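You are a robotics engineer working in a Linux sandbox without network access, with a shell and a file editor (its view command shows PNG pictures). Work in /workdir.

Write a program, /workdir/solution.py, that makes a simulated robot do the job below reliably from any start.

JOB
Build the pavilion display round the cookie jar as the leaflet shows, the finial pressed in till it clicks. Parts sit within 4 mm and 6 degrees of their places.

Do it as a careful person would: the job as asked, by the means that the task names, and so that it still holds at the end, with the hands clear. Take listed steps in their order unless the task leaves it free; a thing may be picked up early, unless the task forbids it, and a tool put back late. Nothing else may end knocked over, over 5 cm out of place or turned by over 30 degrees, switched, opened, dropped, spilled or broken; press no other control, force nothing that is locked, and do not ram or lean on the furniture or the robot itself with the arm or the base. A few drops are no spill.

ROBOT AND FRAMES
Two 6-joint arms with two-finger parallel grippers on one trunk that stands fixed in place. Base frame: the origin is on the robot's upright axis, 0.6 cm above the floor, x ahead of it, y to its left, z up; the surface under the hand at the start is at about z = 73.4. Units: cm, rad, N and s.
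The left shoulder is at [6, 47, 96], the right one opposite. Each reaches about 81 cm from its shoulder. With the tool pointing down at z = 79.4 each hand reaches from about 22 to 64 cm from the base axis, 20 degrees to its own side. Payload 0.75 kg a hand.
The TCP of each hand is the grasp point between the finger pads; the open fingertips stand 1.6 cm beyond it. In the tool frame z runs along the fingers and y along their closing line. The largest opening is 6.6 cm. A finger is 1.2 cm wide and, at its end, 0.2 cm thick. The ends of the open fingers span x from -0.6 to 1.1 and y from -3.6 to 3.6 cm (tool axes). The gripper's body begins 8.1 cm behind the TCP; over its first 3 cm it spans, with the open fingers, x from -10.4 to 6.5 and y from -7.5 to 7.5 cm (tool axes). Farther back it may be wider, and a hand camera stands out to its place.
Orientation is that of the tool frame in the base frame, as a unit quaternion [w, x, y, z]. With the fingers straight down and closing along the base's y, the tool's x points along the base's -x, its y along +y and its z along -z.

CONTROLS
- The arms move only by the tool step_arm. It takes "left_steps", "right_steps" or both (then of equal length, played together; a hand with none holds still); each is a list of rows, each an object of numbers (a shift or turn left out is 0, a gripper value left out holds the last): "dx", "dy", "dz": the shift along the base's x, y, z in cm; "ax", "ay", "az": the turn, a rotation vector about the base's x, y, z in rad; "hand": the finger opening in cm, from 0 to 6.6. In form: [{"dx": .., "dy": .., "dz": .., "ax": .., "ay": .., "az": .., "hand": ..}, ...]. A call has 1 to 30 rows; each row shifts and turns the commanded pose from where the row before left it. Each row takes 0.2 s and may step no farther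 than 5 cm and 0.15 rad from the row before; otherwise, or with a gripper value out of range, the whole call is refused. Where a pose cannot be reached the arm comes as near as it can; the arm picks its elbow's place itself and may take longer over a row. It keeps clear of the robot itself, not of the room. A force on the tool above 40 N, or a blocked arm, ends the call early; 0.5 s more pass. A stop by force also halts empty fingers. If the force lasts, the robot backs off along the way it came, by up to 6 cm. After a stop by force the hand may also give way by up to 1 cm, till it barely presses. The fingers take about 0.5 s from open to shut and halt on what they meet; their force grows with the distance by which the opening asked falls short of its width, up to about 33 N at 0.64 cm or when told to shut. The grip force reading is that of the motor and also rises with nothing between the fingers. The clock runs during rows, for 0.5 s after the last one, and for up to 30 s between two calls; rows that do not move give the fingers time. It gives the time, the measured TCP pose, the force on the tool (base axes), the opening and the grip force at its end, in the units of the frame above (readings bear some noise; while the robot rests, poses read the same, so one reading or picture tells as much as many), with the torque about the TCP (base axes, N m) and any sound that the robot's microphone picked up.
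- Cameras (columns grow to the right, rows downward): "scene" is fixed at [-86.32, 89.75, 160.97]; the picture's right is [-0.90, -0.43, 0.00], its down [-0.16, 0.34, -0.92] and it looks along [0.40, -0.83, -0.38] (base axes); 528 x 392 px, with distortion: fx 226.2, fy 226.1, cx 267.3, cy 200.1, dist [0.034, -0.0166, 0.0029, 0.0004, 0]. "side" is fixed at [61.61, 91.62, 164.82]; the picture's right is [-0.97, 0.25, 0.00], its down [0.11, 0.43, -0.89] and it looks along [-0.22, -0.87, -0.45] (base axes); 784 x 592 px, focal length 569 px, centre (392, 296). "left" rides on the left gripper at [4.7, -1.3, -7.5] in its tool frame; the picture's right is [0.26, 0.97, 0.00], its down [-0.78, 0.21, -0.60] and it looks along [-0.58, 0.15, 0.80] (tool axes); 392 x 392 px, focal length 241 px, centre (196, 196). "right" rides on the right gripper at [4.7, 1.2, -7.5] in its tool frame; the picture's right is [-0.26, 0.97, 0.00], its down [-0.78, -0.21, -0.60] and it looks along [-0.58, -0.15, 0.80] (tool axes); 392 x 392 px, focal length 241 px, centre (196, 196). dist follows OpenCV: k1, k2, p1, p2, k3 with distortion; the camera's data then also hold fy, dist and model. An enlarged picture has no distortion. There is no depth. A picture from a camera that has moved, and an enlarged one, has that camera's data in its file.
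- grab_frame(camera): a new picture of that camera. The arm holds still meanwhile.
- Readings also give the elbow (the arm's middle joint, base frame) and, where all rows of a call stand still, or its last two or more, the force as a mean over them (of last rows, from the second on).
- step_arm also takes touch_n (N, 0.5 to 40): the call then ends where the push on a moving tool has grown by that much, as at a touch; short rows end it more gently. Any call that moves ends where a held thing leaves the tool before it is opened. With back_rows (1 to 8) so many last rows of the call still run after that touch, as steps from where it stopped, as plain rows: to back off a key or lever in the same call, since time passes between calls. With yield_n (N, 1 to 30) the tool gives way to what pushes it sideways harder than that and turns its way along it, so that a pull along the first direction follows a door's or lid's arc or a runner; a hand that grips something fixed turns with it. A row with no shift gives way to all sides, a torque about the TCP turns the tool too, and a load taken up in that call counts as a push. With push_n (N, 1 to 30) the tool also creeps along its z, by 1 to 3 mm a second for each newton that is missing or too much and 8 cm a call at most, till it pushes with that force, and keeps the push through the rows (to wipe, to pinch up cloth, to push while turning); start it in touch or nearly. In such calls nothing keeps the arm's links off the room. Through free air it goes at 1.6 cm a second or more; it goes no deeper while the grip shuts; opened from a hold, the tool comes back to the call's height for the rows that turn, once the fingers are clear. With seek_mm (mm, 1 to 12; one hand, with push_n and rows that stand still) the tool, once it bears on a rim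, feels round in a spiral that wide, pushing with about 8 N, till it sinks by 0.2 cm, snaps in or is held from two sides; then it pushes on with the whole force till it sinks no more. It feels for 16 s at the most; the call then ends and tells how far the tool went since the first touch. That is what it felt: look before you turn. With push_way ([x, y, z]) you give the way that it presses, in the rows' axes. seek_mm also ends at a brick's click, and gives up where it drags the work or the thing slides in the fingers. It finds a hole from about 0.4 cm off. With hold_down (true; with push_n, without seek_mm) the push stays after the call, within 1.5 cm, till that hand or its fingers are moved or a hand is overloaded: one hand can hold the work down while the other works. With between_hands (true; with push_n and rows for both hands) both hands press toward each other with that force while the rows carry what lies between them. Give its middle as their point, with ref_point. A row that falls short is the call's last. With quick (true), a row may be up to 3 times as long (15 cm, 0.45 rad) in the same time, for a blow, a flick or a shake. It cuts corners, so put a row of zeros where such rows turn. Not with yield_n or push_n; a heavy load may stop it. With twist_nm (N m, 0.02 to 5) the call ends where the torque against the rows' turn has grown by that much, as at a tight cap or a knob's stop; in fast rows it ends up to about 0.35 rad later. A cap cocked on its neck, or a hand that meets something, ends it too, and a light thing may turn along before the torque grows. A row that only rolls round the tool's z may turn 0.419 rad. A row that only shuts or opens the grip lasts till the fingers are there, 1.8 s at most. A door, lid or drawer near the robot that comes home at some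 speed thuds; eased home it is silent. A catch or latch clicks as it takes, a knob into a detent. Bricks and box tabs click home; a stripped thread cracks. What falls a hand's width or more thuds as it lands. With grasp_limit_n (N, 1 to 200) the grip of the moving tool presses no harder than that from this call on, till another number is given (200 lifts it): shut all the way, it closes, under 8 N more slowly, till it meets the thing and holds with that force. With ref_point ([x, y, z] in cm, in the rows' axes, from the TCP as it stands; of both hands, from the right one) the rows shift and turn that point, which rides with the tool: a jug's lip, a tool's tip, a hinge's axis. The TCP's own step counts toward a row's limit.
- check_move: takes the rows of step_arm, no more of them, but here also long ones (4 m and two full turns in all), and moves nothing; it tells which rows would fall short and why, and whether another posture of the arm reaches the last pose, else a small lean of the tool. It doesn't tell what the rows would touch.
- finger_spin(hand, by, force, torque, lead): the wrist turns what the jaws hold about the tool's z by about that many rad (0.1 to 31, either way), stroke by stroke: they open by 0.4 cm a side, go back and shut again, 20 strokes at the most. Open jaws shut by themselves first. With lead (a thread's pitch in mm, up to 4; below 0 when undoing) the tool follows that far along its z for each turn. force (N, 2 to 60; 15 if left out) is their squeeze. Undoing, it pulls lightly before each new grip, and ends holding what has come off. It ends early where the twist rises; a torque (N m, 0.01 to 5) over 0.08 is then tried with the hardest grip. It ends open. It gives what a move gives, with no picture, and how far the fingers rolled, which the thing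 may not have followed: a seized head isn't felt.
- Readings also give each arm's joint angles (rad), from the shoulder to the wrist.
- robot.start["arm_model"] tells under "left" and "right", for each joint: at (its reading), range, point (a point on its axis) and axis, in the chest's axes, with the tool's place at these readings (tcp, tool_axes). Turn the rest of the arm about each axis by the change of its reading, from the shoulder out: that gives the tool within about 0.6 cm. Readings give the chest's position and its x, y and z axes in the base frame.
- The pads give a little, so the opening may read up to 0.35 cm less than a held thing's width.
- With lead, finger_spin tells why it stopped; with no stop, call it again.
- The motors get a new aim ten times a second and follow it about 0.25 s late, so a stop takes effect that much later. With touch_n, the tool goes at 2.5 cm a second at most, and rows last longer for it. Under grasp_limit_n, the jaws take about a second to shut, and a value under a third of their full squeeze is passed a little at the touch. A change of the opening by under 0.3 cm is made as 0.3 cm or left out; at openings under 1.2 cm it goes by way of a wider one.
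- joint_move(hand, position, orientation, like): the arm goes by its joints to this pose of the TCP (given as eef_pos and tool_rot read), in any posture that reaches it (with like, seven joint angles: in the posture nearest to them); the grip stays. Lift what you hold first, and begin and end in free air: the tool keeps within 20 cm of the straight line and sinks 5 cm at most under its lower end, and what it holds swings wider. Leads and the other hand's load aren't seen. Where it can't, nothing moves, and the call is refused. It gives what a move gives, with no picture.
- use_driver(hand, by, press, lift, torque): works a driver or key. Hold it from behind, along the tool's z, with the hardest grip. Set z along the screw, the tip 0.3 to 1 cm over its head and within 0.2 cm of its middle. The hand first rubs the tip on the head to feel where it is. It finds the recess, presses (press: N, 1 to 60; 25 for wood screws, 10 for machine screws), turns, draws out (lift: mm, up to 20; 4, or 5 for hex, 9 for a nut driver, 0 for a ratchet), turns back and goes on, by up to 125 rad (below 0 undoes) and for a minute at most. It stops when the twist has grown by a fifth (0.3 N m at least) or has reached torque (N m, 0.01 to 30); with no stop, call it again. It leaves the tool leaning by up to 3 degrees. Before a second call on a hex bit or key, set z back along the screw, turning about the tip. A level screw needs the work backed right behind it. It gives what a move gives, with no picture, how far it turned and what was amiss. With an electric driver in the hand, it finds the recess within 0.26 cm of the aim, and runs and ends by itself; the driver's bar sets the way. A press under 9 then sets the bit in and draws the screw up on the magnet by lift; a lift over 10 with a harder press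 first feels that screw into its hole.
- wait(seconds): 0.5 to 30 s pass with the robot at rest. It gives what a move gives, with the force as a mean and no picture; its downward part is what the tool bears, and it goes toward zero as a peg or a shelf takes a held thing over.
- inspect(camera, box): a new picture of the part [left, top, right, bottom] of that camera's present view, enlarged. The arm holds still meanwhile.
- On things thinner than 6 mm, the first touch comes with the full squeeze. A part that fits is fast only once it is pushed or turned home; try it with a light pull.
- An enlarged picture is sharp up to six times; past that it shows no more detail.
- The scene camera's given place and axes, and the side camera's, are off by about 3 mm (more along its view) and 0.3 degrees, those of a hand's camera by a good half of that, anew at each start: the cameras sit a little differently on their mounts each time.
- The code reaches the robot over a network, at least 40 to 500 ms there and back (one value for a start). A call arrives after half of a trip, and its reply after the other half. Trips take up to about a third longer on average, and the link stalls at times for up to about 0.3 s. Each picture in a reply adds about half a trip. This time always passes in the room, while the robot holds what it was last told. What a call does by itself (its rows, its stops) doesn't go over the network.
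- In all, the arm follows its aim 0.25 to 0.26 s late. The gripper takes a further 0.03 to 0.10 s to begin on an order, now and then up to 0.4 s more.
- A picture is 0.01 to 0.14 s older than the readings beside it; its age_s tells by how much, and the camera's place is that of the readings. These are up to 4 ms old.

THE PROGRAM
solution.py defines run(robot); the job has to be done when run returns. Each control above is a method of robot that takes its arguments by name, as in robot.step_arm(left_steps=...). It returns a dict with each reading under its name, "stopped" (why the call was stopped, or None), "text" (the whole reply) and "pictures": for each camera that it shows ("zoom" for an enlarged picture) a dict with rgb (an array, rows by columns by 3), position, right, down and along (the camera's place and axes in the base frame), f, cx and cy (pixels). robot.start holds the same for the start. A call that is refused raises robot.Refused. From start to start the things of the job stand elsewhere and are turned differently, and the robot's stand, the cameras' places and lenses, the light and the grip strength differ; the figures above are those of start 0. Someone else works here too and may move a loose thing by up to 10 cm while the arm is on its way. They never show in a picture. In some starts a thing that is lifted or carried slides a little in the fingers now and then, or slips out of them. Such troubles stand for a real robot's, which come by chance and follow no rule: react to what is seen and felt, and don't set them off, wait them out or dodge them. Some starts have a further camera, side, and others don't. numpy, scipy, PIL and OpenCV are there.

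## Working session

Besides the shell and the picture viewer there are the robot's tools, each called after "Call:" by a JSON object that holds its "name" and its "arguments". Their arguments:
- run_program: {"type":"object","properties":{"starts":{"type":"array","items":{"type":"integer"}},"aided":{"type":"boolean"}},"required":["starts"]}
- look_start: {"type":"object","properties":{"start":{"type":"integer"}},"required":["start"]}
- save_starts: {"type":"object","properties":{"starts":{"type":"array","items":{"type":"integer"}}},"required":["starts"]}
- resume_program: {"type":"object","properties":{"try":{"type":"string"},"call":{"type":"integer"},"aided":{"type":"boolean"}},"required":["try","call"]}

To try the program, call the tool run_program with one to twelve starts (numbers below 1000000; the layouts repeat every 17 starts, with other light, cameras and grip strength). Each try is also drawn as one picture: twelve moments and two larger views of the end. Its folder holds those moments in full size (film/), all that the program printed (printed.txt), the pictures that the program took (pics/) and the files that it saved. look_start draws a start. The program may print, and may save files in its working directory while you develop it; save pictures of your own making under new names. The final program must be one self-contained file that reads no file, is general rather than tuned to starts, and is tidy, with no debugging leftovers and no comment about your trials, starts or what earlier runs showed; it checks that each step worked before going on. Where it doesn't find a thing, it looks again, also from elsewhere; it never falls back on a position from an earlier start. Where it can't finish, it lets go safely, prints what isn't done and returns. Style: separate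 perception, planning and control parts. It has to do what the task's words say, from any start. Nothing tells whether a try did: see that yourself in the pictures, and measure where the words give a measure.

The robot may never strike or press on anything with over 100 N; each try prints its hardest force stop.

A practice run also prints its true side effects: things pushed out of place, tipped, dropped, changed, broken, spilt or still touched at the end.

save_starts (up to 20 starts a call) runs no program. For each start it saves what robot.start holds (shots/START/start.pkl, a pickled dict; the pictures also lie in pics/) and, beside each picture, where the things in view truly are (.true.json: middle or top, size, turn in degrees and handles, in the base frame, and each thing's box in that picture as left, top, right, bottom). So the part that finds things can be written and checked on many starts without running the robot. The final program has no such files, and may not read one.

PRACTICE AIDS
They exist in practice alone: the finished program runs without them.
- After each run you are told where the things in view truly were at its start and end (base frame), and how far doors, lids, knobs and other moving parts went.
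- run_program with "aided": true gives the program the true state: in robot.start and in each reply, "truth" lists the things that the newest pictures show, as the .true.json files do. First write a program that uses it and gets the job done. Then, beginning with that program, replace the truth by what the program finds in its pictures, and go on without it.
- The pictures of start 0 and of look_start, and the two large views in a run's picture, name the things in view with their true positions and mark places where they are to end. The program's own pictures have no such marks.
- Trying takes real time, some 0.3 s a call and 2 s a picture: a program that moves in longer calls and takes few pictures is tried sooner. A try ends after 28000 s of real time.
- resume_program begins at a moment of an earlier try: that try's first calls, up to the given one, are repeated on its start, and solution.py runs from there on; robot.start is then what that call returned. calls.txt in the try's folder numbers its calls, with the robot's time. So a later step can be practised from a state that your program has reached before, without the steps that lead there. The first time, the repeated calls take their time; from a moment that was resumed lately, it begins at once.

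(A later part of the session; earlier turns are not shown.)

```bash
cd /workdir; cat src/50_space.py src/55_moves.py
```

```text
# =============================================================================
# Planning: postures, clearances, routes and viewpoints
# =============================================================================

PARKED = np.array([0, -0.65, 2.0, 0, 1.6, 0])
LOWEST_JOINTS = np.array([-1.9, -1.2, 0.58, -2.6, 0.3, -2.85])
HIGHEST_JOINTS = np.array([1.9, 1.195, 2.8, 2.6, 2.1, 2.85])
JOINT_RESERVE = np.array([0.5, 0.025, 0.2, 0.4, 0.08, 0.17])
TRAVEL_GAP, ARM_GAP, TALLEST = 2.5, 3.5, 32
SIDESTEPS = np.vstack([np.zeros(3), *(rot_z(around(8)) @ step for step in ((1.5, 0, 3), (4, 0, 2)))])


def in_range(hand, q, reserve=0):
    """Whether postures keep within the joints' working range, widened by a share of their reserve."""
    readings, spare = q - hand.offsets, reserve * JOINT_RESERVE
    return ((readings > LOWEST_JOINTS - spare) & (readings < HIGHEST_JOINTS + spare)).all(-1)


def strain(hand, q):
    """How awkward postures are: infinite out of reach, near a limit or near a straight wrist."""
    _, lift, elbow, forearm, pitch, roll = np.moveaxis(q, -1, 0)
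    cost = ((beyond(1.15, elbow) / 0.35) ** 2 + (beyond(elbow, 2.4) / 0.3) ** 2 + (beyond(lift, 1.05) / 0.1) ** 2
            + (beyond(0.7, pitch) / 0.3) ** 2 + (beyond(pitch, 1.85) / 0.2) ** 2 + 0.15 * forearm ** 2 + 0.1 * roll ** 2)
    return np.where(in_range(hand, q), cost, np.inf)


def cheapest(costs, surcharge, most):
    """The index of the least cost once a slow surcharge is added, or None; it tries at most so many."""
    best, least = None, np.inf
    for k in np.argsort(costs)[:most]:
        if costs[k] >= least:
            break
        total = costs[k] + surcharge(k)
        if total < least:
            best, least = k, total
    return best


class Room:
    """The table and the bodies, each (shape, pose), that an arm has to keep clear of."""

    def __init__(self, level, things, arm=()):
        self.level = level
        self.clouds = [(apply(T, shape.skin), extra) for bodies, extra in ((things, 0), (arm, ARM_GAP))
                       for shape, T in bodies]
        self.lows = np.array([points.min(0) - extra for points, extra in self.clouds]).reshape(-1, 3)
        self.highs = np.array([points.max(0) + extra for points, extra in self.clouds]).reshape(-1, 3)

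    def gap(self, bodies, most=TRAVEL_GAP):
        """The least distance of these bodies from the room, capped at most."""
        lowest = min(apply(T, shape.corners)[:, 2].min() for shape, T in bodies)
        return self.gap_to_things(bodies, min(most, lowest - self.level))

    def gap_to_things(self, bodies, most):
        for shape, T in bodies:
            corners = apply(T, shape.corners)
            near = ((self.lows < corners.max(0) + most) & (self.highs > corners.min(0) - most)).all(1)
            for points, extra in itertools.compress(self.clouds, near):
                most = shape.gap((points - T[:3, 3]) @ T[:3, :3], most + extra) - extra
        return most


def straight(hand, q, shift):
    """Joints that carry the tool along a line from the posture q, drawn in or tilted where they must be."""
    T = shifted(forward(hand.shoulder, q), np.linspace(0 * shift, shift, int(norm(shift) / 1.5) + 2))
    wrist = withdrawn(T, HAND_LENGTH)[:, :3, 3] - hand.shoulder
    path = backward(hand.shoulder, shifted(T, -unit(wrist) * beyond(norm(wrist), max(58.5, norm(wrist[0])))[:, None]))
    path[:, 4] = np.minimum(path[:, 4], max(q[4], HIGHEST_JOINTS[4] + hand.offsets[4]))
    return path


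def route(world, hand, goal):
    """A clear path of joints up, across and down to the goal, as low as may be; None if there is none."""
    load = world.held_by(hand)
    room = Room(world.level, world.things([load]), world.other(hand).bodies())

    def bodies(q):
        arm = arm_bodies(hand.shoulder, q, hand.opening)
        return arm + ([(load.kind, arm[0][1] @ load.local)] if load else [])

    def clear(path, needed):
        return in_range(hand, path, 1).all() and all(room.gap(bodies(q)) >= needed for q in some(path, len(path)))

    def rise(path, height):
        lowest = min(apply(T, shape.corners)[:, 2].min() for shape, T in bodies(path[-1]))
        return np.vstack([path, straight(hand, path[-1], beyond(world.level + height, lowest) * UP)[1:]])

    def way_out(q):
        """A short step aside, or none, from where the arm can rise straight up."""
        steps = [straight(hand, q, shift) for shift in SIDESTEPS]
        margins = np.minimum((1.0, 0.6, least), room.gap(bodies(q)) - 0.2)
        return next((step for margin in margins for step in steps if clear(rise(step, 20)[1:], margin)), steps[0])

    least = min(room.gap(bodies(q), 0.45) for q in (hand.joints, goal)) - 0.2
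    out, back = way_out(hand.joints), way_out(goal)
    unseen = [apply(part.kind.rests[0], world.shape_of(part).corners)[:, 2].max() for part in world.riders(None)]
    for by in ([], [PARKED]):
        for height in np.arange(max([5 if load else 12] + [top + TRAVEL_GAP for top in unseen]), 46, 4):
            up, down = rise(out, height), rise(back, height)[::-1]
            stops = [up[-1], *by, down[0]]
            across = np.vstack([np.linspace(a, b, int(np.abs(b - a) @ (30, 30, 22, 10, 12, 6)) + 2)
                                for a, b in zip(stops, stops[1:])])
            if clear(across[2:-2], 0.9 * TRAVEL_GAP) and clear(np.vstack([up, down]), least):
                return np.vstack([up, across, down])
    return None


def viewpoint(world, hand, points, distance, elevation, floor, busy, subjects=(), across=None):
    """A posture from which a hand's camera has a clear view of points on the subjects, or None.

    It stays above the floor and clear of the busy arm's bodies and, where it can, looks aslant to the heading across.
    """
    tries = grid(around(24), elevation + np.array([-0.15, 0, 0.2, 0.45]),
                 distance * np.array([0.8, 1, 1.25, 1.6, 2.0]), around(8))
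    eyes = pose(points.mean(0), rot_z(tries[:, 0]) @ rot_y(np.pi / 2 + tries[:, 1]) @ rot_z(tries[:, 3]))
    eyes = withdrawn(eyes, tries[:, 2])
    tools = eyes @ inverse(hand.camera.local @ pose(R=rot_x(0.33)))
    q = backward(hand.shoulder, tools)
    costs = (0.4 * strain(hand, q) + 3 * np.abs(tries[:, 1] - elevation) + 2.5 * np.abs(np.log(tries[:, 2] / distance))
             + 0.15 * np.nan_to_num(norm(q - hand.joints)))
    lowest = (tools[:, 2, :3] @ np.vstack([GRIPPER.corners, loft((1.6, 1, 3.6))]).T).min(1) + tools[:, 2, 3]
    costs[lowest < world.level + floor] = np.inf
    if across is not None:
        costs += 3 * (np.abs(np.cos(tries[:, 0] - across)) - 0.75) ** 2
    room, blockers = Room(world.level, world.things(), busy), world.things(subjects) + list(busy)

    def surcharge(k):
        if room.gap(arm_bodies(hand.shoulder, q[k], WIDEST), 3) < 3:
            return np.inf
        return 5 * hidden_by(blockers, points, eyes[k, :3, 3], 0).mean()

    best = cheapest(costs, surcharge, 300)
    return None if best is None else q[best]


# =============================================================================
# Planning: which hand takes which part how, and where it puts it
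# =============================================================================

# grasp: the tool in the part's frame. width: of the part there. place: where the part goes, in the
# frame of base. cost: of this move and of all that must follow it.
Move = namedtuple("Move", "cost hand part grasp width opening base place")
# The shut fingertips bear on a part and draw it along by shift. tools: the tool's poses, in the part's frame.
Stroke = namedtuple("Stroke", "hand part tools shift")

RELAY_COST, OPENING_SPARE, HOVER = 3.0, 2.2, 3.0


def standoff(kind):
    """How far back along the tool the fingers are well clear of a part."""
    return 9.5 if kind is POST else 5.0


def grasps(kind, T):
    """Poses of the tool in the frame of a part that lies at T, with their widths and costs."""
    up, found = T[2, :3], []
    floor = (kind.corners @ up).min() + 0.27
    for rank, grip in enumerate(kind.grips):
        for y, lean in itertools.product(grip.lines, 0.15 * np.arange(-8, 9)):
            if abs(y @ up) < 0.4 and abs(lean) <= grip.lean:
                z = rot(y * lean) @ unit((up @ y) * y - up)
                tip = grip.point + grip.depth * z
                tip -= z * beyond(floor + 0.5 * abs(np.sin(lean)), tip @ up) / np.cos(lean)
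                found.append((pose(tip, np.c_[np.cross(y, z), y, z]) @ pose(-FINGERTIP), grip.width, 0.8 * (rank > 0)))
    return [np.array(column) for column in zip(*found)]


def tool_costs(hand, tools):
    lean = angle_between(tools[..., :3, 2], -UP)
    return np.where(lean < 1.65, strain(hand, backward(hand.shoulder, tools)) + 1.2 * lean ** 2, np.inf)


def crowding(room, hand, kind, place, grasp, width):
    """The cost of the gripper's nearness to things while it is round a part at a place, and as it leaves."""
    tool, opening = place @ grasp, min(width + OPENING_SPARE, WIDEST)
    q = backward(hand.shoulder, np.array([tool, withdrawn(tool, 2.5), withdrawn(tool, standoff(kind)),
                                          shifted(tool, (kind.lead + HOVER) * UP)]))
    if np.isinf(strain(hand, q)).any():
        return np.inf
    at, near, *away = (arm_bodies(hand.shoulder, joints, opening) for joints in [*q[:2], *straight(hand, q[2], 12 * UP)[::3]])
    if Room(room.level, [(kind, place)]).gap(at) < 0.15:
        return np.inf
    gap = room.gap_to_things(at + near, 1.2)
    if gap > 0.25:
        gap = room.gap_to_things(sum(away, []), gap + 0.4) - 0.4
    return 3 * (1.2 - gap) ** 2 if gap > 0.25 else np.inf


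def present(world, part):
    """The scene round a part, each thing as (shape, pose), as it is now."""
    return world.things([part])


def foreseen(world, part):
    """The scene round a part as it will be when the leaflet comes to that part."""
    earlier = list(itertools.takewhile(lambda kind: kind is not part.kind, STEPS))
    built = [(kind, world.plinth.world @ seat) for kind in earlier for seat in STEPS[kind]]
    return built + world.things([part] + [other for other in world.parts if other.kind in earlier])


def footprints(world, things):
    """A search tree of the points, seen from above, that are covered by things or are off the table."""
    return cKDTree(np.vstack([apply(T, shape.skin) for shape, T in things] + [world.brink])[:, :2])


def free_places(world, part, things):
    """Poses on the table, among the things, where a part could lie as it lies now; and their costs."""
    kind = part.kind
    lying_now = kind.resting(part.world, world.level)
    lying_now = shifted(lying_now, -apply(lying_now, kind.middle) * (1, 1, 0))
    taken, tries = footprints(world, things), grid(np.arange(24, 66, 3), np.arange(-66, 40, 3), [0], around(16))
    tries = tries[taken.query(tries[:, :2])[0] > 2.5]
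    places = pose(tries[:, :3], rot_z(tries[:, 3])) @ lying_now
    outline = (places[:, None] @ pose(np.vstack([some(kind.corners, 16), some(kind.skin, 16)])))[..., :2, 3]
    space = taken.query(outline, distance_upper_bound=4)[0].min(1)
    return places[space > 1.8], 0.4 * beyond(4, space[space > 1.8])


class Journey:
    """The cheapest way to bring a part to one of some goals, setting it down up to twice on the way.

    Its table holds a cost for each scene, hand, place and grasp. Places that look alike share a station.
    The last leg is made in the last scene, the others in the first.
    Crowding is slow to work out, so it is added only for entries that the cheapest way uses.
    A whim above zero varies the choice of grasp, for when the usual one has failed.
    """

    START, GOAL = 0, 1

    def __init__(self, world, part, base, goals, scenes, whim=0):
        self.world, self.part, kind = world, part, part.kind
        scenes = [scene(world, part) for scene in scenes]
        self.rooms = [Room(world.level, things) for things in scenes]
        self.grasps, self.widths, extra = grasps(kind, part.world)
        extra = extra + min(whim, 3) * np.random.default_rng(whim).random(len(extra))
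        alike = kind.turns[part.world[2, :3] @ kind.turns[:, :3, :3] @ part.world[2, :3] > 0.98]
        stations = [(None, part.world @ alike, 0), (base, goals, 0)]
        stations += [(rack, rack.world @ seat @ kind.turns, 1)
                     for rack, seat in world.empty_seats(kind) if rack is world.holder]
        if part.parent is world.table:
            stations += [(world.table, [T], cost) for T, cost in zip(*free_places(world, part, sum(scenes, [])))]
        self.bases, places, costs = zip(*stations)
        self.places = np.concatenate(places)
        self.station = np.repeat(np.arange(len(places)), [len(p) for p in places])
        table = np.array([tool_costs(hand, self.places[:, None] @ self.grasps) for hand in world.hands])
        table += np.array(costs)[self.station, None] + np.where(self.station == self.GOAL, 1.5, 0.5)[:, None] * extra
        self.table = np.array([table] * len(scenes), np.float32)

    def first_move(self):
        checked = set()
        for _ in range(1500):
            cost, entries = self._cheapest()
            if np.isinf(cost):
                break
            if checked.issuperset(entries):
                return self._move(cost, *entries[:2])
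            for scene, hand, place, grasp in set(entries) - checked:
                self.table[scene, hand, place, grasp] += crowding(
                    self.rooms[scene], self.world.hands[hand], self.part.kind,
                    self.places[place], self.grasps[grasp], self.widths[grasp])
            checked.update(entries)
        return None

    def _cheapest(self):
        """The least cost, and the table's entries for each picking up and setting down."""
        firsts = np.flatnonzero(np.diff(self.station, prepend=-1))
        onward, legs, costs = np.where(self.station == self.GOAL, 0, np.inf).astype(np.float32), [], []
        for scene in (len(self.rooms) - 1, 0, 0):
            setting = self.table[scene] + onward[:, None]
            picking = self.table[scene] + setting.min(1, keepdims=True)
            least = np.minimum.reduceat(picking.min((0, 2)), firsts)
            onward = np.where(self.station > self.GOAL, RELAY_COST + least[self.station], np.inf)
            legs.append((scene, picking, setting))
            costs.append(least[self.START])
        station, entries = self.START, []
        for scene, picking, setting in legs[np.argmin(costs)::-1]:
            here = picking[:, self.station == station]
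            hand, place, grasp = np.unravel_index(np.argmin(here), here.shape)
            end = np.argmin(setting[hand, :, grasp])
            entries += [(scene, hand, firsts[station] + place, grasp), (scene, hand, end, grasp)]
            station = self.station[end]
        return min(costs), entries

    def _move(self, cost, picking, setting):
        (_, hand, start, grasp), end = picking, setting[2]
        turn, base = inverse(self.part.world) @ self.places[start], self.bases[self.station[end]]
        return Move(cost, self.world.hands[hand], self.part, turn @ self.grasps[grasp], self.widths[grasp],
                    min(self.widths[grasp] + OPENING_SPARE, WIDEST),
                    base, inverse(base.world) @ self.places[end] @ inverse(turn))


def move_toward(world, part, seat, whim, scenes):
    """The first move of the best way to bring a part to a seat on the plinth, or None."""
    return Journey(world, part, world.plinth, world.plinth.world @ seat @ part.kind.turns, scenes, whim).first_move()


def allot(world, kind, whim, scene):
    """Pairs the loose parts of a kind with its empty seats, the farthest first: (part, seat, first move or None)."""
    parts, seats = loose(world, kind), [seat for seat in far_first(world, STEPS[kind]) if not filled(world, seat)]
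    moves = [[move_toward(world, part, seat, whim, [scene]) for part in parts] for seat in seats]
    costs = np.reshape([[move.cost if move else 50 for move in row] for row in moves], (len(seats), len(parts)))
    urgency = 0.3 ** np.arange(len(seats))[:, None]
    return [(parts[j], seats[i], moves[i][j]) for i, j in zip(*linear_sum_assignment(urgency * costs))]


def next_action(world, kind, whim):
    """A move or a stroke toward seating a part of this kind, or None."""
    pairs = allot(world, kind, whim, present)
    return first(move for _, _, move in pairs) or first(fetching_stroke(world, part) for part, _, _ in pairs)


def staging_action(world, whim):
    """A move or a stroke for a part that the pavilion would shut off from the hands; or None."""
    for kind in list(STEPS)[2:]:
        for part, seat, late in allot(world, kind, whim, foreseen):
            early = move_toward(world, part, seat, whim, [present, foreseen])
            if early and early.base is world.table and (late is None or early.cost < late.cost - 1.5):
                return early
            stroke = None if early or late else fetching_stroke(world, part)
            if stroke:
                return stroke
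    return None


def best_stroke(world, part, options):
    """The best stroke among options, each (hand, where the fingertips bear, shift, cost); or None."""
    strokes, costs, progress = [], [], np.linspace(0, 1, 8)
    for hand, tip, shift, cost in options:
        for lean, righting, askew in grid((0.3, 0.5, 0.7, 0.8, 0.9), (0, 0.2), (-0.5, -0.25, 0, 0.25, 0.5)):
            turns = rot_z(heading(tip - hand.shoulder) + askew) @ rot_y(np.pi - lean + righting * progress)
            tools = pose(tip + np.outer(progress, shift), turns) @ pose(-FINGERTIP - 0.5 * X)
            strokes.append(Stroke(hand, part, inverse(part.world) @ tools, shift))
            costs.append(cost + tool_costs(hand, tools).max() + righting + abs(askew))
    room = Room(world.level, world.things([part]))

    def surcharge(k):
        shoulder = strokes[k].hand.shoulder
        gap = min(room.gap(arm_bodies(shoulder, q, 0)) for q in backward(shoulder, part.world @ strokes[k].tools))
        return 3 * beyond(1, gap) if gap > 0.4 else np.inf

    best = cheapest(costs, surcharge, 150)
    return None if best is None else strokes[best]


def pushed(part, point, shift):
    """The poses that a part slides through as one of its points is pushed along the table."""
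    poses, step = [part.world], shift / 8
    for _ in range(8):
        lever = poses[-1][:3, :3] @ point
        turn = np.cross(lever, step) * UP / (part.kind.radius ** 2 / 4 + lever @ lever)
        poses.append(twisted(poses[-1], np.r_[step - np.cross(turn, lever), turn]))
    return poses[1:]


def fetching_stroke(world, part):
    """A stroke on a beam's side that leaves it where a hand takes it more easily; or None."""
    if part.kind not in BEAMS:
        return None
    others, held, options = footprints(world, present(world, part)), grasps(part.kind, part.world)[0], []

    def remoteness(T):
        return min(min(tool_costs(hand, T @ held).min(), 5) + 0.3 * beyond(norm((T[:3, 3] - hand.shoulder)[:2]), 55)
                   for hand in world.hands)

    def space(T):
        return others.query(apply(T, some(part.kind.skin, 60))[:, :2])[0]

    for share, side, slant, length in grid((-0.7, 0, 0.7), (-1, 1), (-0.4, 0, 0.4), (3, 5, 8)):
        point, normal = share * part.kind.high[0] * X, side * np.cross(UP, part.world[:3, 0])
        shift = length * rot_z(slant) @ normal
        way = pushed(part, point, shift)
        if min(space(T).min() for T in way) > min(0.8, space(part.world).min() - 0.1):
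            cost = 2 * remoteness(way[-1]) + 2 * beyond(4, space(way[-1])).mean()
            options += [(hand, apply(part.world, point) - 1.4 * normal + 0.5 * UP, shift, cost) for hand in world.hands]
    return best_stroke(world, part, options)


def site_costs(world, sites):
    """For poses of the plinth, the cost of reaching the most awkward of its seats."""
    worst = np.zeros(len(sites))
    for kind, seats in STEPS.items():
        held, _, extra = grasps(kind, kind.rests[0] if kind is FINIAL else pose())
        for seat in seats:
            tools = sites[:, None, None] @ seat @ kind.turns[:, None] @ held
            tools = np.array([tools, shifted(tools, (kind.lead + HOVER) * UP)])
            worst = np.maximum(worst, np.min([tool_costs(hand, tools).max(0) + extra for hand in world.hands], (0, 2, 3)))
    return worst


def better_site(world):
    """A shift that brings the plinth's seats within easy reach, and the things in its way."""
    plinth, easy, bearable = world.plinth, 1.3, 4.0
    if site_costs(world, plinth.world[None])[0] < bearable:
        return np.zeros(3), []
    shifts = grid(np.arange(-18, 1, 2), np.arange(-18, 19, 2), [0])
    costs = 2 * beyond(site_costs(world, shifted(plinth.world, shifts)), easy) + 0.12 * norm(shifts)

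    def in_the_way(shift):
        swept = sweep(plinth, shift)
        return [part for part in world.riders(world.table) if part is not plinth and swept.gap(part.skin, 1) < 0.8]

    best = cheapest(costs, lambda k: sum(2 if part.kind.grips else np.inf for part in in_the_way(shifts[k])), 200)
    return (np.zeros(3), []) if best is None or not shifts[best].any() else (shifts[best], in_the_way(shifts[best]))


def sweep(part, shift):
    corners = apply(part.world, part.kind.corners)
    return Shape([Solid(np.vstack([corners, corners + shift]))], spacing=3)


def plinth_stroke(world, shift):
    """A stroke from within the plinth's recess."""
    tip = apply(world.plinth.world, 2.2 * UP) + 0.8 * unit(shift)
    return best_stroke(world, world.plinth, [(hand, tip, shift, 0) for hand in world.hands])


def clearing_move(world, part, shift):
    """A move that takes a part out of the way of the plinth's shift."""
    swept, (places, _) = sweep(world.plinth, shift), free_places(world, part, world.things([part]))
    goals = [T for T in places if swept.gap(apply(T, some(part.kind.skin, 60)), 6) > 5]
    return Journey(world, part, world.table, np.array(goals), [present]).first_move() if goals else None
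```

```bash
cd /workdir; cat src/57_seats.py src/60_control.py src/70_job.py
```

```text
def far_first(world, seats):
    places = (world.plinth.world @ seats)[:, :3, 3]
    return seats[np.argsort(-np.min([norm(places - hand.shoulder) for hand in world.hands], 0))]


def seated(world, part):
    return part.parent is world.plinth and part.seat is not None


def loose(world, kind):
    return [part for part in world.of_kind(kind) if part.known and not seated(world, part)]


def filled(world, seat):
    return any(seated(world, part) and norm((part.seat - seat)[:3, 3]) < 0.5 for part in world.parts)


def bearers(world, move):
    return [part for part in world.riders(move.base) if seated(world, part) and part.kind is BEARERS.get(move.part.kind)]


def destination(world, move):
    """Where a move's part goes, given how far the parts that take it are off their own seats."""
    T, under = move.base.world @ move.place, bearers(world, move)
    if not under:
        return T
    mates = apply(T, move.part.kind.mates)
    takers = [min(under, key=lambda part: norm(part.middle - mate)) for mate in mates]
    offs = np.array([apply(part.world @ inverse(move.base.world @ part.seat), mate) - mate
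                     for part, mate in zip(takers, mates)])
    arms = mates - mates.mean(0)
    return twisted(T, np.r_[offs.mean(0), np.cross(arms, offs).sum(0) * UP / max((arms ** 2).sum(), 1)])


def misfit(world, move):
    """How far each mate of a move's part is from its place."""
    return apply(move.part.world, move.part.kind.mates) - apply(destination(world, move), move.part.kind.mates)


def fits(world, move):
    """Whether a move's part lies at its destination."""
    T = destination(world, move)
    off = twist_to(T, move.part.kind.nearest_copy(move.part.world, T))
    return norm(off[:3]) < 0.35 and norm(off[3:]) < 0.08


def holding(world, move, height):
    """The pose of the tool that holds a move's part at a height over its destination."""
    return shifted(destination(world, move), height * UP) @ inverse(move.part.local)


def entry_depth(world, move):
    return 0 if move.base is world.table else move.part.kind.lead


def hover_heights(world, move):
    """Heights over its seat at which a part clears all on the base, and the seat alone."""
    kind = move.part.kind
    above_all = world.shape_of(move.base).high[2] + 1 - apply(move.place, kind.corners)[:, 2].min()
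    heights = np.arange(kind.lead + HOVER, max(above_all, kind.lead + HOVER) + 0.5)
    reachable = in_range(move.hand, move.hand.posture(np.array([holding(world, move, h) for h in heights])))
    return max(heights[reachable], default=heights[0]), heights[0]


def scene_of(world, move):
    """Points round a move's part, its destination and what takes it there."""
    kind, T = move.part.kind, destination(world, move)
    near = np.vstack([part.skin for part in bearers(world, move) or [move.base]])
    near = near[cKDTree(apply(T, kind.mates)).query(near)[0] < 7]
    return np.vstack([apply(move.part.world, kind.corners), apply(T, kind.corners), near])


def watching_postures(world, move):
    """Yields postures for the free arm from which it sees a move's part go in, the best first."""
    hand, kind, T = move.hand, move.part.kind, destination(world, move)
    tool = T @ inverse(move.part.local)
    postures = hand.posture(np.array([tool, hand.tool.world, withdrawn(tool, standoff(kind))]))
    busy = [body for q in postures if np.isfinite(q).all() for body in arm_bodies(hand.shoulder, q, move.opening)]
    points = apply(T, np.vstack([some(kind.skin, 24), np.repeat(kind.mates + kind.lead * UP, 12 // len(kind.mates), 0)]))
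    for distance, elevation in ((28, 0.35), (36, 0.55), (45, 0.75)):
        posture = viewpoint(world, world.other(hand), points, distance, elevation, 4, busy,
                            [move.part, *bearers(world, move)], heading(tool[:3, 1]) if kind is FINIAL else None)
        if posture is not None:
            yield posture


# Stretches of the table that each hand looks over: a spot, and how steeply the camera looks down on it.
BEATS = {"right": [((42, -30), 1.35), ((42, -58), 1.35), ((86, -52), 0.75), ((84, -28), 0.75),
                   ((62, -40), 1.35), ((62, -14), 1.35), ((38, -5), 1.35)],
         "left": [((45, -15), 1.0), ((40, 5), 1.35), ((62, 8), 1.35), ((62, 28), 1.35), ((38, 28), 1.35)]}


def lookout(world, hand, spot, elevation=1.35):
    """A posture, above all that may stand on the table, from which a hand's camera sees a spot on it; or None."""
    busy = arm_bodies(world.other(hand).shoulder, PARKED, WIDEST)
    return viewpoint(world, hand, np.r_[spot[:2], world.level + 1][None], 45, elevation, TALLEST, busy)


def search_spots(world, part):
    """Spots on the table at which to look for a lost thing, the likeliest first, each with the nearer hand."""
    spots = grid(np.arange(-72, 40, 22), (28, 50, 72), [0])[:, [1, 0, 2]]
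    if part.hint is not None:
        hint = part.hint * (1, 1, 0)
        spots = [hint, *(hint + 12 * rot_z(around(4)) @ X), *spots[np.argsort(norm(spots - hint))]]
    return [(min(world.hands, key=lambda hand: norm(spot - hand.shoulder)), spot) for spot in spots]


# =============================================================================
# Control: moving one arm
# =============================================================================


class Setback(Exception):
    """A step did not work, and may be tried anew."""


class Arm:
    """Drives one arm, against the friction in its joints, to where the world believes it should be."""

    # How far a joint's command must lead its reading, at least, to move it up or down its range.
    # To raise the arm, the shoulder needs more lead for each centimetre of reach: its droop.
    LEAD_UP = np.radians([0.1, -0.4, 0.15, 0.12, 0.12, 0.12])
    LEAD_DOWN = np.radians([-0.1, 0.15, -0.5, -0.12, -0.12, -0.12])
    DROOPS = np.radians([0.03, 0.07])
    GREATEST_LEAD = np.radians([0.8, 4.5, 2.2, 1.3, 1.3, 1.3])
    AT_REST, HARDEST_PRESS = 0.0012, 35
    ROW_SHIFT, ROW_TURN = 4.0, 0.13

    def __init__(self, robot, world, hand):
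        self.robot, self.world, self.hand = robot, world, hand
        self.signs = np.array([-1, 1, 1, -1, 1, -1]) if hand.name == "left" else np.ones(6)
        self.clicked, self.adrift, self.droop = False, True, self.DROOPS.mean()
        self._read(robot.start)
        self.command = hand.readings

    @property
    def _reach(self):
        return norm((withdrawn(self.hand.world, HAND_LENGTH / 2)[:3, 3] - self.hand.shoulder)[:2])

    @property
    def _lead_down(self):
        return self.LEAD_DOWN - (0, self.droop * self._reach, 0, 0, 0, 0)

    def _read(self, reply):
        name = self.hand.name
        self.world.move(self.hand, np.delete(reply[name + "_joint angles"], 2) * self.signs)
        self.hand.opening = reply[name + "_width"]
        self.force = np.array(reply[name + "_contact_force"])
        self.clicked |= any(sound in reply["text"] for sound in ("click", "snap"))

    def _call(self, control, **arguments):
        try:
            reply = control(**arguments)
        except self.robot.Refused as refusal:
            raise Setback(f"the {self.hand.name} arm refused a move") from refusal
        self._read(reply)
        return reply

    def anchor(self):
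        """Sets the command anew, so that it is known exactly. Only for use in free air."""
        q = self.hand.readings + (self.LEAD_UP + self._lead_down) / 2
        T = forward(self.hand.shoulder, q)
        self._call(self.robot.joint_move, hand=self.hand.name, position=T[:3, 3].tolist(),
                   orientation=np.roll(Rotation.from_matrix(T[:3, :3]).as_quat(), 1).tolist(),
                   like=np.insert(q * self.signs, 2, 0).tolist())
        self.command, self.adrift = q, False

    def _send(self, commands, opening=None, **options):
        """Plays one row for each of the joint commands."""
        poses = [forward(self.hand.shoulder, q) for q in [self.command, *commands]]
        rows = [dict(zip(("dx", "dy", "dz", "ax", "ay", "az"), twist_to(A, B).tolist()))
                for A, B in zip(poses, poses[1:])]
        if opening is not None:
            rows[0]["hand"] = float(np.clip(opening, 0, WIDEST))
        reply = self._call(self.robot.step_arm, **{self.hand.name + "_steps": rows}, **options)
        if reply["stopped"] or "out of reach" in reply["text"]:
            self.command, self.adrift = self.hand.readings, True
            raise Setback(f"the {self.hand.name} arm stopped short")
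        self.command = commands[-1]

    def grip(self, opening):
        if abs(opening - self.hand.opening) > 0.3:
            self._send([self.command] * 2, opening)

    def release(self, opening):
        self.relax()
        self.grip(opening)

    def relax(self):
        """Stops pressing on whatever the tool bears on."""
        readings = self.hand.readings
        self._ramp(readings + np.clip(self.command - readings, self._lead_down, self.LEAD_UP))

    def _ramp(self, *commands):
        """Plays rows that lead through each of these joint commands."""
        self._send(np.vstack([np.linspace(a, b, 2 + int(np.abs(b - a).max() / 0.03))[1:]
                              for a, b in zip((self.command, *commands), commands)]))

    def follow(self, path, pace=1.0, **options):
        """Moves along a dense path of joints, easing in and out."""
        path = np.array(path) - self.hand.offsets
        path += np.linspace(1, 0, len(path))[:, None] * (self.command - path[0])
        poses = [forward(self.hand.shoulder, q) for q in path]
        steps = np.array([twist_to(A, B) for A, B in zip(poses, poses[1:])])
        rows = np.r_[0, np.cumsum(np.max([norm(steps[:, :3]) / self.ROW_SHIFT, norm(steps[:, 3:]) / self.ROW_TURN,
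                                          np.abs(np.diff(path, axis=0)).max(1) / self.ROW_TURN], axis=0))] / pace
        for share in np.array_split(np.linspace(0, rows[-1], 1000), int(rows[-1] / 25) + 1):
            speed = np.convolve(np.ones(int(np.ptp(share)) + 1), np.ones(3))
            marks = share[0] + np.ptp(share) * np.cumsum(np.r_[speed, 0]) / speed.sum()
            self._send(np.transpose([np.interp(marks, rows, joint) for joint in path.T]), **options)
        self.adrift |= (np.abs(self.command - self.hand.readings) > self.GREATEST_LEAD).any()

    def _error(self, target):
        error = self.hand.posture(target) - self.hand.joints
        if not np.abs(error).max() < 0.6:
            raise Setback(f"the {self.hand.name} arm cannot reach")
        return error

    def step_to(self, target):
        """One short move toward a pose of the tool."""
        hand, error = self.hand, self._error(target)
        lead, lift = self.command - hand.readings, hand.readings[1]
        lead = np.where(error > self.AT_REST, np.maximum(lead, self.LEAD_UP), lead)
        lead = np.where(error < -self.AT_REST, np.minimum(lead, self._lead_down), lead)
        self._ramp(hand.readings + lead, hand.readings + lead + error)
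        if hand.readings[1] < lift - 3 * self.AT_REST:
            droop = np.clip((hand.readings[1] - self.command[1]) / self._reach, *self.DROOPS)
            self.droop += 0.25 * (droop - self.droop)

    def settle(self, target, points, play):
        """Steps till points that ride on the tool are, sideways, within the play of their places at target."""
        for _ in range(8):
            off = apply(self.hand.tool.world, points) - apply(target, points)
            if norm(off[:, :2]).max() < play and np.abs(off[:, 2]).max() < 0.3:
                return True
            self.step_to(target)
        return False

    def glide(self, target, step, push=7.0):
        """Moves straight to a pose in short steps, unless something pushes back harder than push.

        It gives the distance that is left.
        """
        start = self.hand.tool.world
        left = length = norm((target - start)[:3, 3])
        way = unit((target - start)[:3, 3])
        friction = 5 + 8 * norm(way[:2])
        for _ in range(int(length / step + push / 3) + 8):
            if left < 0.1 + 0.1 * step:
                break
            self.step_to(twisted(target, twist_to(target, start) * beyond(left, step) / length))
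            before, left = left, (target - self.hand.tool.world)[:3, 3] @ way
            if -self.force @ way > friction + push and before - left < 0.6 * min(before, step):
                self.relax()
                break
        return left

    def press(self, depth):
        """Presses straight down, ever harder but no deeper than this, till something clicks; tells whether it did."""
        start = self.hand.tool.world
        for _ in range(40):
            sunk = (start - self.hand.tool.world)[2, 3]
            if self.clicked or sunk > depth or norm(self.force) > self.HARDEST_PRESS:
                break
            self._ramp(self.command + self._error(shifted(start, -(sunk + 0.25) * UP)))
        self.relax()
        return self.clicked


# =============================================================================
# The job
# =============================================================================


class Builder:
    """Works through the leaflet, one seat at a time."""

    MOVES_PER_STEP, SETBACKS_PER_STEP = 16, 7

    def __init__(self, robot):
        self.world = new_world(robot.start)
        self.handler = Handler(robot, self.world)
        self.missing, self.setbacks = set(), 0

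    def build(self):
        self.persist(self.take_stock)
        self.persist(self.site_plinth)
        for kind, seats in STEPS.items():
            if kind is POST:
                with suppress(Setback):
                    self.persist(self.stage_parts)
            for remaining in reversed(range(len(seats))):
                self.persist(self.fill, kind, remaining)

    def persist(self, step, *arguments):
        """Repeats a step till it says that it is done."""
        self.setbacks = 0
        for _ in range(self.MOVES_PER_STEP):
            try:
                if step(*arguments):
                    return
            except Setback:
                self.handler.recover()
                self.setbacks += 1
                if self.setbacks == self.SETBACKS_PER_STEP:
                    raise
        raise Setback("a step made no headway")

    def find_lost(self, needed):
        """Searches for the lost things; for one that was not found before, only if its kind is needed."""
        for part in self.world.parts:
            if part.parent is None and (part not in self.missing or part.kind in needed):
                self.handler.search(part)
        self.missing = set(self.world.riders(None))
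        if not self.world.plinth.known:
            raise Setback("the plinth cannot be found")

    def take_stock(self):
        self.handler.wake()
        pictures = self.handler.survey()
        self.find_lost([PLINTH])
        self.world.brink = brink(self.world, pictures)
        return True

    def site_plinth(self):
        """Makes one move toward having the plinth within reach; tells whether no more is to be done."""
        self.find_lost([PLINTH])
        shift, in_the_way = better_site(self.world)
        if in_the_way:
            action = clearing_move(self.world, in_the_way[0], shift)
        else:
            action = plinth_stroke(self.world, shift) if shift.any() else None
        if action:
            self.perform(action)
        return action is None

    def stage_parts(self):
        """Makes one move toward having all parts where they stay within reach; tells whether no more is to be done."""
        self.find_lost([PLINTH])
        action = staging_action(self.world, self.setbacks)
        if action:
            self.perform(action)
        return action is None

    def fill(self, kind, remaining):
        """Makes one move toward seating a kind of part; tells whether only so many of its seats remain empty."""
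        if self.undone().count(kind.name) > remaining:
            self.find_lost([PLINTH, kind, HOLDER] if kind is POST else [PLINTH, kind])
            action = next_action(self.world, kind, self.setbacks)
            if action is None:
                raise Setback(f"no {kind.name} can be {'brought to its seat' if loose(self.world, kind) else 'found'}")
            self.perform(action)
        return self.undone().count(kind.name) <= remaining

    def perform(self, action):
        (self.handler.carry if isinstance(action, Move) else self.handler.draw)(action)

    def stand_back(self):
        for hand in self.world.hands:
            try:
                self.handler.park(hand)
            except Setback:
                self.handler.recover()

    def undone(self):
        return [kind.name for kind, seats in STEPS.items() for seat in seats if not filled(self.world, seat)]


def run(robot):
    builder = Builder(robot)
    try:
        builder.build()
        print("The pavilion is built, and the finial has clicked in.")
    except Setback as setback:
        print(f"Stopped, because {setback}. Not in place: {', '.join(builder.undone())}.")
    builder.stand_back()
```

```bash
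cd /workdir; cat src/65_handling.py; cat src/35_world.py
```

```text
# =============================================================================
# Control: looking about, and picking up, setting down and drawing along the parts
# =============================================================================


class Handler:
    """Carries out planned moves and strokes with both arms, and checks each by sight and touch."""

    JUST_GRIPPED = spread((0.2, 0.04, 0.2), (0.012, 0.04, 0.012))
    # Where to aim, try after try, from where a seat seems to be: x is along the line of sight.
    PROBES = 0.17 * np.array([0 * X, 0 * X, X, -X, Y, -Y])

    def __init__(self, robot, world):
        self.world, self.vision = world, Vision(robot, world)
        self.arms = {hand: Arm(robot, world, hand) for hand in world.hands}

    # ---- Getting about

    def travel(self, hand, goal):
        """Takes a hand to a posture, if there is a clear route; tells whether there was."""
        arm, path = self.arms[hand], route(self.world, hand, goal) if in_range(hand, goal, 0.8) else None
        if path is not None:
            arm.follow(path, 0.6 if self.world.held_by(hand) else 1.0)
            if arm.adrift:
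                arm.anchor()
        return path is not None

    def park(self, hand):
        """Draws an arm back; the other one makes way if it has to."""
        return (np.abs(PARKED - hand.joints).max() < 0.1 or self.travel(hand, PARKED)
                or self.travel(self.world.other(hand), PARKED) and self.travel(hand, PARKED))

    def reach(self, hand, goal):
        """Takes a hand to a posture, with the other arm out of its way."""
        self.park(self.world.other(hand))
        if not self.travel(hand, goal):
            raise Setback(f"the {hand.name} arm has no clear way")

    def recover(self):
        """Notes what has left the fingers, and frees an arm that was stopped."""
        for hand, arm in self.arms.items():
            with suppress(Setback):
                if arm.adrift:
                    arm.follow(straight(hand, hand.joints, 5 * UP), 0.3)
            with suppress(Setback):
                if arm.adrift:
                    arm.anchor()
            if self.world.held_by(hand) and hand.opening < 0.35:
                self.world.lose(self.world.held_by(hand))

    # ---- Looking

    def wake(self):
        """Raises both arms from where they start, and parks them."""
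        for hand, arm in self.arms.items():
            arm.anchor()
            arm.follow(straight(hand, hand.joints, max(self.world.level + TALLEST + 4 - hand.world[2, 3], 1) * UP))
        for hand, arm in self.arms.items():
            arm.follow(np.linspace(hand.joints, PARKED, 30))

    def look(self, hand, spot, elevation=1.35):
        """Looks at a spot on the table from high up; gives the picture, or None if the hand cannot see it."""
        posture = lookout(self.world, hand, spot, elevation)
        if posture is None:
            return None
        self.reach(hand, posture)
        self.arms[hand].grip(WIDEST)
        picture = self.vision.shoot(hand)
        self.vision.review(picture)
        return picture

    def survey(self):
        """Looks over the whole table, and gives the pictures."""
        pictures = [self.look(hand, *beat) for hand in self.world.hands[::-1] for beat in BEATS[hand.name]]
        return [picture for picture in pictures if picture]

    def search(self, part):
        """Looks from one place after another till a lost thing is found."""
        for hand, spot in search_spots(self.world, part):
            if not part.known:
                self.look(hand, spot)

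    def confirm(self, hand, part):
        """Makes sure that a part ahead of a hand is still where the hand is going."""
        before = part.world
        seen = self.vision.review(self.vision.shoot(hand))
        change = twist_to(before, part.world)
        missed = [link for link in part.chain() if isinstance(link, Part) and link not in seen]
        if part in missed and part.known:
            self.world.lose(missed[-1])
        if part in missed or norm(change[:3]) > 2 or norm(change[3:]) > 0.3:
            raise Setback(f"the {part.kind.name} is not where it was")

    def post_watcher(self, move):
        """Brings the free hand's camera to where it sees a move's end from the side; None if it cannot."""
        watcher = self.world.other(move.hand)
        for posture in watching_postures(self.world, move):
            self.arms[watcher].grip(WIDEST)
            if self.travel(watcher, posture):
                self.vision.review(self.vision.shoot(watcher))
                return watcher
        return None

    def pictures(self, move, watcher):
        pictures = [self.vision.shoot(move.hand)]
        if watcher:
            pictures.insert(0, self.vision.zoom(watcher, scene_of(self.world, move), 1))
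        return pictures

    def measure(self, move, watcher):
        """Looks at a held part and at its seat, with its own hand's camera and the watcher's."""
        seen = self.vision.watch(move.part, move.base, self.pictures(move, watcher))
        if move.part not in seen:
            raise Setback(f"the {move.part.kind.name} does not show in the fingers")
        if watcher and len(seen) == 1:
            self.world.lose(move.base)
            raise Setback(f"the {move.base.kind.name} is not where it was")

    # ---- Moving parts

    def carry(self, move):
        """Makes a move. A part that cannot be set down as planned is put back."""
        part = move.part
        back = last = move._replace(base=part.parent, place=part.local)
        self.take(move)
        for leg in (move, move, back, back):
            try:
                self.lift(last)
                last = leg
                self.lay_down(leg) if leg.base is self.world.table else self.seat(leg)
                break
            except Setback:
                self.recover()
                if part.parent is not move.hand.tool:
                    raise
        else:
            self.abandon(move)
        if last is back:
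            raise Setback(f"the {part.kind.name} could not be set down where it should go")

    def take(self, move):
        """Brings the fingers round a part and shuts them."""
        hand, part, arm, kind = move.hand, move.part, self.arms[move.hand], move.part.kind

        def tool(back):
            return withdrawn(part.world @ move.grasp, back)

        self.reach(hand, hand.posture(tool(standoff(kind))))
        arm.grip(move.opening)
        for back in (standoff(kind) - 2, 0):
            self.confirm(hand, part)
            arm.settle(tool((tool(0) - hand.tool.world)[:3, 3] @ tool(0)[:3, 2]), [FINGERTIP], 0.3)
            if arm.glide(tool(back), 0.9) > 0.45:
                raise Setback(f"the fingers met something on the way to the {kind.name}")
        arm.settle(tool(0), [FINGERTIP], 0.15)
        arm.grip(0)
        if abs(hand.opening - move.width) > 0.5:
            arm.grip(move.opening)
            raise Setback(f"the fingers missed the {kind.name}")
        slip = twist_to(pose(), inverse(hand.tool.world) @ tool(0)) * (1, 0, 1, 0, 1, 0)
        self.world.put(part, hand.tool, hand.tool.world @ twisted(pose(), slip) @ inverse(move.grasp), self.JUST_GRIPPED)
        arm.clicked = False

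    def lift(self, move):
        """Raises a held part clear of a move's end, if it is there."""
        off = misfit(self.world, move)
        if norm(off[:, :2]).min() < 3:
            rise = beyond(entry_depth(self.world, move) + 1.3, off[:, 2].min())
            self.arms[move.hand].glide(shifted(move.hand.tool.world, rise * UP), 0.7, 15)

    def lay_down(self, move):
        world, hand, part, arm = self.world, move.hand, move.part, self.arms[move.hand]
        self.vision.watch(part, None, self.pictures(move, None))
        self.reach(hand, hand.posture(holding(world, move, HOVER)))
        self.vision.watch(part, None, self.pictures(move, None))
        arm.glide(holding(world, move, 0.6), 0.9)
        if not self.lower(move):
            raise Setback(f"something lies under the {part.kind.name}")
        arm.release(move.opening)
        world.put_on_table(part, part.kind.resting(part.world, world.level), 0.3, 0.1)
        arm.glide(withdrawn(hand.tool.world, standoff(part.kind)), 1.7, 15)
        self.confirm(hand, part)

    def seat(self, move):
        """Brings a held part over its seat, first above all that stands there, and works it in."""
        world, hand, part = self.world, move.hand, move.part
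        high, low = hover_heights(world, move)
        self.vision.watch(part, None, self.pictures(move, None))
        self.reach(hand, hand.posture(holding(world, move, high)))
        before = move.base.world
        watcher = self.post_watcher(move)
        if not move.base.known or norm(twist_to(before, move.base.world) * (1, 1, 1, 8, 8, 8)) > 3:
            raise Setback(f"the {move.base.kind.name} is not where it was")
        self.arms[hand].glide(holding(world, move, low), 2.5)
        sight = heading(part.middle - (watcher or hand).camera.world[:3, 3])
        for aside in self.PROBES @ rot_z(sight).T:
            self.measure(move, watcher)
            if self.insert(move, watcher, aside):
                return self.let_go(move, watcher)
            self.lift(move)
        raise Setback(f"the {part.kind.name} would not go in")

    def insert(self, move, watcher, aside):
        """Lines a held part up just over its seat, starts it in, and takes it home if it has entered."""
        world, arm, part, kind = self.world, self.arms[move.hand], move.part, move.part.kind

        def aim(height):
            return shifted(holding(world, move, kind.lead + height), aside)

        arm.settle(aim(max(misfit(world, move)[:, 2].mean() - kind.lead, 1)), apply(part.local, kind.mates), 0.4)
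        arm.glide(aim(0.6), 1.2)
        self.measure(move, watcher)
        arm.settle(aim(0.35), apply(part.local, kind.mates), kind.play)
        arm.glide(aim(-0.45), 0.3, 4)
        self.measure(move, watcher)
        off = misfit(world, move)
        return norm(off[:, :2]).max() < 0.5 and off[:, 2].max() < kind.lead - 0.15 and self.lower(move)

    def lower(self, move):
        """Lowers a held part till it bears; tells whether that is at its place."""
        self.arms[move.hand].glide(holding(self.world, move, -0.25), 0.5, 4)
        return misfit(self.world, move)[:, 2].mean() < 0.35

    def press_home(self, move):
        """Shuts the open fingers higher up, on the finial's spike, and presses on its shoulder till it clicks."""
        hand, arm = move.hand, self.arms[move.hand]
        higher = shifted(hand.tool.world, 1.8 * UP)
        arm.glide(higher, 0.9, 15)
        arm.settle(higher, [FINGERTIP], 0.12)
        arm.grip(0)
        arm.press(1.5)
        arm.release(move.opening)

    def let_go(self, move, watcher):
        """Opens the fingers, draws them back, and checks that the part sits in its seat."""
        world, hand, part, arm = self.world, move.hand, move.part, self.arms[move.hand]
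        arm.release(move.opening)
        world.put(part, move.base, destination(world, move), Vision.UNSETTLED)
        if part.kind is FINIAL and not arm.clicked:
            self.press_home(move)
        clicked = part.kind is FINIAL and arm.clicked
        part.seat = move.place if clicked else None
        arm.glide(withdrawn(hand.tool.world, standoff(part.kind)), 1.7, 15)
        pictures = self.pictures(move, watcher)
        self.vision.watch(None, move.base, pictures)
        verdicts = [self.vision.track(part, picture) for picture in pictures]
        if not clicked and (False in verdicts or True not in verdicts):
            world.lose(part)
            raise Setback(f"the {part.kind.name} does not show where it was put")
        if not clicked and (part.kind is FINIAL or not fits(world, move)):
            raise Setback(f"the {part.kind.name} is not home")
        world.put(part, move.base, destination(world, move), World.IN_SEAT)
        part.seat = move.place
        for picture in pictures:
            self.vision.track(part, picture)

    def abandon(self, move):
        """Lowers a held part onto whatever is below it, and lets go."""
        hand, arm = move.hand, self.arms[move.hand]
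        with suppress(Setback):
            arm.glide(shifted(hand.tool.world, (self.world.level - move.part.skin[:, 2].min()) * UP), 0.5, 4)
        self.world.lose(move.part)
        arm.release(move.opening)
        arm.glide(withdrawn(hand.tool.world, standoff(move.part.kind)), 1.7, 15)

    def draw(self, stroke):
        """Bears on a part with the shut fingertips and draws it along the table."""
        hand, part, arm = stroke.hand, stroke.part, self.arms[stroke.hand]
        self.reach(hand, hand.posture(shifted(part.world @ stroke.tools[0], 4 * UP)))
        self.confirm(hand, part)
        arm.grip(0)
        tools = part.world @ stroke.tools
        arm.settle(shifted(tools[0], 3 * UP), [FINGERTIP], 0.2)
        arm.glide(shifted(tools[0], -0.3 * UP), 0.5, 4)
        path = hand.posture(shifted(tools, (hand.tool.world - tools[0])[:3, 3]))
        part.local = shifted(part.local, stroke.shift)
        self.world.lose(part)
        arm.adrift = True
        arm.follow(path, 0.1, push_n=4, push_way=[0, 0, -1])
        self.recover()


# =============================================================================
# Perception: one Kalman filter over the arms' errors and the places of all things
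# =============================================================================


class Frame:
    """An estimated pose, which may ride on another frame."""

    def __init__(self, local=np.eye(4), parent=None):
        self.local, self.parent = local, parent

    @property
    def world(self):
        return self.local if self.parent is None else self.parent.world @ self.local

    def chain(self):
        return [self] + (self.parent.chain() if self.parent else [])

    def twists(self, point):
        """The twist about a point that each of the frame's six states makes, one to a column."""
        axes = self.parent.world[:3, :3] if self.parent else np.eye(3)
        twists = block_diag(axes, axes)
        twists[:3, 3:] = np.cross(axes.T, point - self.world[:3, 3]).T
        return twists

    def nudge(self, change):
        self.local = twisted(self.local, change)


class Hand(Frame):
    """The end of an arm. Its states are the offsets of the joints from their readings.

    The tool frame takes up the small error that changes with posture and load.
    """

    def __init__(self, name, shoulder, mount):
        super().__init__()
        self.name, self.shoulder = name, shoulder
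        self.readings, self.offsets, self.opening = np.zeros(6), np.zeros(6), WIDEST
        self.tool = Frame(parent=self)
        self.camera = Frame(mount, self.tool)

    @property
    def joints(self):
        return self.readings + self.offsets

    def twists(self, point):
        return joint_twists(self.shoulder, self.joints, point)

    def nudge(self, change):
        self.offsets = self.offsets + change
        self.local = forward(self.shoulder, self.joints)

    def posture(self, tool):
        return backward(self.shoulder, tool @ inverse(self.tool.local))

    def bodies(self):
        """The arm's pieces as (shape, pose), its camera first."""
        return arm_bodies(self.shoulder, self.joints, self.opening)[:4] + finger_bodies(self.tool.world, self.opening)


class Part(Frame):
    """A thing on the table, in a seat of another thing, or in a hand.

    With no parent it is lost; its hint is then where it was last seen or glimpsed, if anywhere.
    """

    def __init__(self, kind):
        super().__init__()
        self.kind, self.seat, self.hint = kind, None, None

    @property
    def known(self):
        return not isinstance(self.chain()[-1], Part)

    @property
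    def middle(self):
        return apply(self.world, self.kind.middle)

    @property
    def skin(self):
        return apply(self.world, self.kind.skin)


class World:
    """What is believed about the hands and the things, with the covariance of all of it."""

    JOINT_OFFSETS = spread(0.015, 0.04)
    POSTURE_ERROR = spread(0.12, 0.0035)
    READING_ERROR = spread(0.02, 0.0006)
    MOUNT_ERROR = spread(0.2, 0.004)
    SHAPE_ERROR = spread(0.015, 0.0015)
    ON_TABLE = spread(0.015, 0.0015)
    IN_SEAT = spread((0.05, 0.05, 0.02), (0.004, 0.004, 0.01))

    def __init__(self, hands, table_height):
        self.hands, self.table = hands, Frame(pose(table_height * UP))
        self.parts, self.brink = [Part(kind) for kind in KIT], None
        priors = {self.table: spread((0, 0, 1.5), 0), **{part: self.IN_SEAT for part in self.parts}}
        for hand in hands:
            priors.update({hand: self.JOINT_OFFSETS, hand.tool: self.POSTURE_ERROR, hand.camera: self.MOUNT_ERROR})
        self.rows = {frame: slice(6 * k, 6 * k + 6) for k, frame in enumerate(priors)}
        self.cov = block_diag(*priors.values())
        self.plinth, self.holder = self.of_kind(PLINTH)[0], self.of_kind(HOLDER)[0]
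        for post, seat in zip(self.of_kind(POST), HOLDER_SEATS):
            post.parent, post.local, post.seat = self.holder, seat, seat

    @property
    def level(self):
        return self.table.local[2, 3]

    def of_kind(self, kind):
        return [part for part in self.parts if part.kind is kind]

    def riders(self, frame):
        return [part for part in self.parts if part.parent is frame]

    def held_by(self, hand):
        return next(iter(self.riders(hand.tool)), None)

    def other(self, hand):
        return self.hands[hand is self.hands[0]]

    def empty_seats(self, kind):
        """The seats, each (base, pose in it), that are free for a kind of part."""
        seats = [(self.plinth, seat) for seat in STEPS.get(kind, ())]
        seats += [(self.holder, seat) for seat in HOLDER_SEATS if kind is POST]
        return [(base, seat) for base, seat in seats if base.known and not any(
            part.kind is kind and norm((seat - part.local)[:3, 3]) < 1 for part in self.riders(base))]

    def shape_of(self, part):
        """The shape of a part with all that rides on it."""
        riders = [(rider.kind, rider.local) for rider in self.riders(part)]
        return Group([(part.kind, pose())] + riders) if riders else part.kind

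    def things(self, skip=()):
        """All that is known to stand round the arms, as (shape, pose)."""
        deck = DECK, pose(np.mean([hand.shoulder for hand in self.hands], 0))
        return [(part.kind, part.world) for part in self.parts if part.known and part not in skip] + [deck]

    def move(self, hand, readings):
        """Takes in new joint readings; the posture's error is partly a new one."""
        kept, rows = np.exp(-norm(readings - hand.readings) / 1.2), self.rows[hand.tool]
        hand.readings = readings
        hand.nudge(np.zeros(6))
        hand.tool.local = twisted(pose(), kept * twist_to(pose(), hand.tool.local))
        self.cov[rows] *= kept
        self.cov[:, rows] *= kept
        self.cov[rows, rows] += (1 - kept ** 2) * self.POSTURE_ERROR

    def loosen(self, frame, cov):
        self.cov[self.rows[frame], self.rows[frame]] += cov

    def put(self, part, parent, T, cov):
        """Starts a part's estimate afresh, riding on a parent."""
        part.parent, part.local, part.seat = parent, inverse(parent.world) @ T, None
        self.cov[self.rows[part]] = self.cov[:, self.rows[part]] = 0
        self.loosen(part, cov)

    def put_on_table(self, part, T, shift, turn):
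        self.put(part, self.table, T, self.ON_TABLE + spread((shift, shift, 0), (0, 0, turn)))

    def lose(self, part):
        part.hint, part.local, part.parent = part.middle, part.world, None

    def jacobian(self, frame, base, point, axes=np.eye(3)):
        """The twist of a frame against a base, about a point and in these axes, for each state."""
        J = np.zeros((6, len(self.cov)))
        for sign, end in ((1, frame), (-1, base)):
            for link in end.chain():
                J[:, self.rows[link]] += sign * link.twists(point)
        return block_diag(axes.T, axes.T) @ J

    def seen_from(self, frame, camera):
        """A frame's pose in a camera's frame, with its Jacobian and its covariance."""
        J = self.jacobian(frame, camera, frame.world[:3, 3], camera.world[:3, :3])
        return inverse(camera.world) @ frame.world, J, J @ self.cov @ J.T

    def learn(self, frame, camera, fit):
        """Takes in a fit of a frame's shape in a camera's picture. Its size there tells its distance only roughly."""
        depth = np.r_[0.05 * fit.pose[:3, 3] / fit.shape.radius, 0, 0, 0]
        temper = inverse(np.eye(6) + fit.information @ (self.SHAPE_ERROR + np.outer(depth, depth)))
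        information, pull = temper @ fit.information, temper @ fit.pull
        change = np.zeros(len(self.cov))
        for _ in range(4):
            T, J, cov = self.seen_from(frame, camera)
            gain = self.cov @ J.T @ inverse(np.eye(6) + information @ cov)
            step = gain @ (pull - information @ (twist_to(fit.pose, T) - J @ change)) - change
            change += step
            for link, rows in self.rows.items():
                link.nudge(step[rows])
            if norm(J @ step) < 0.2:
                break
        self.cov -= gain @ information @ (J @ self.cov)
        self.cov = (self.cov + self.cov.T) / 2
```

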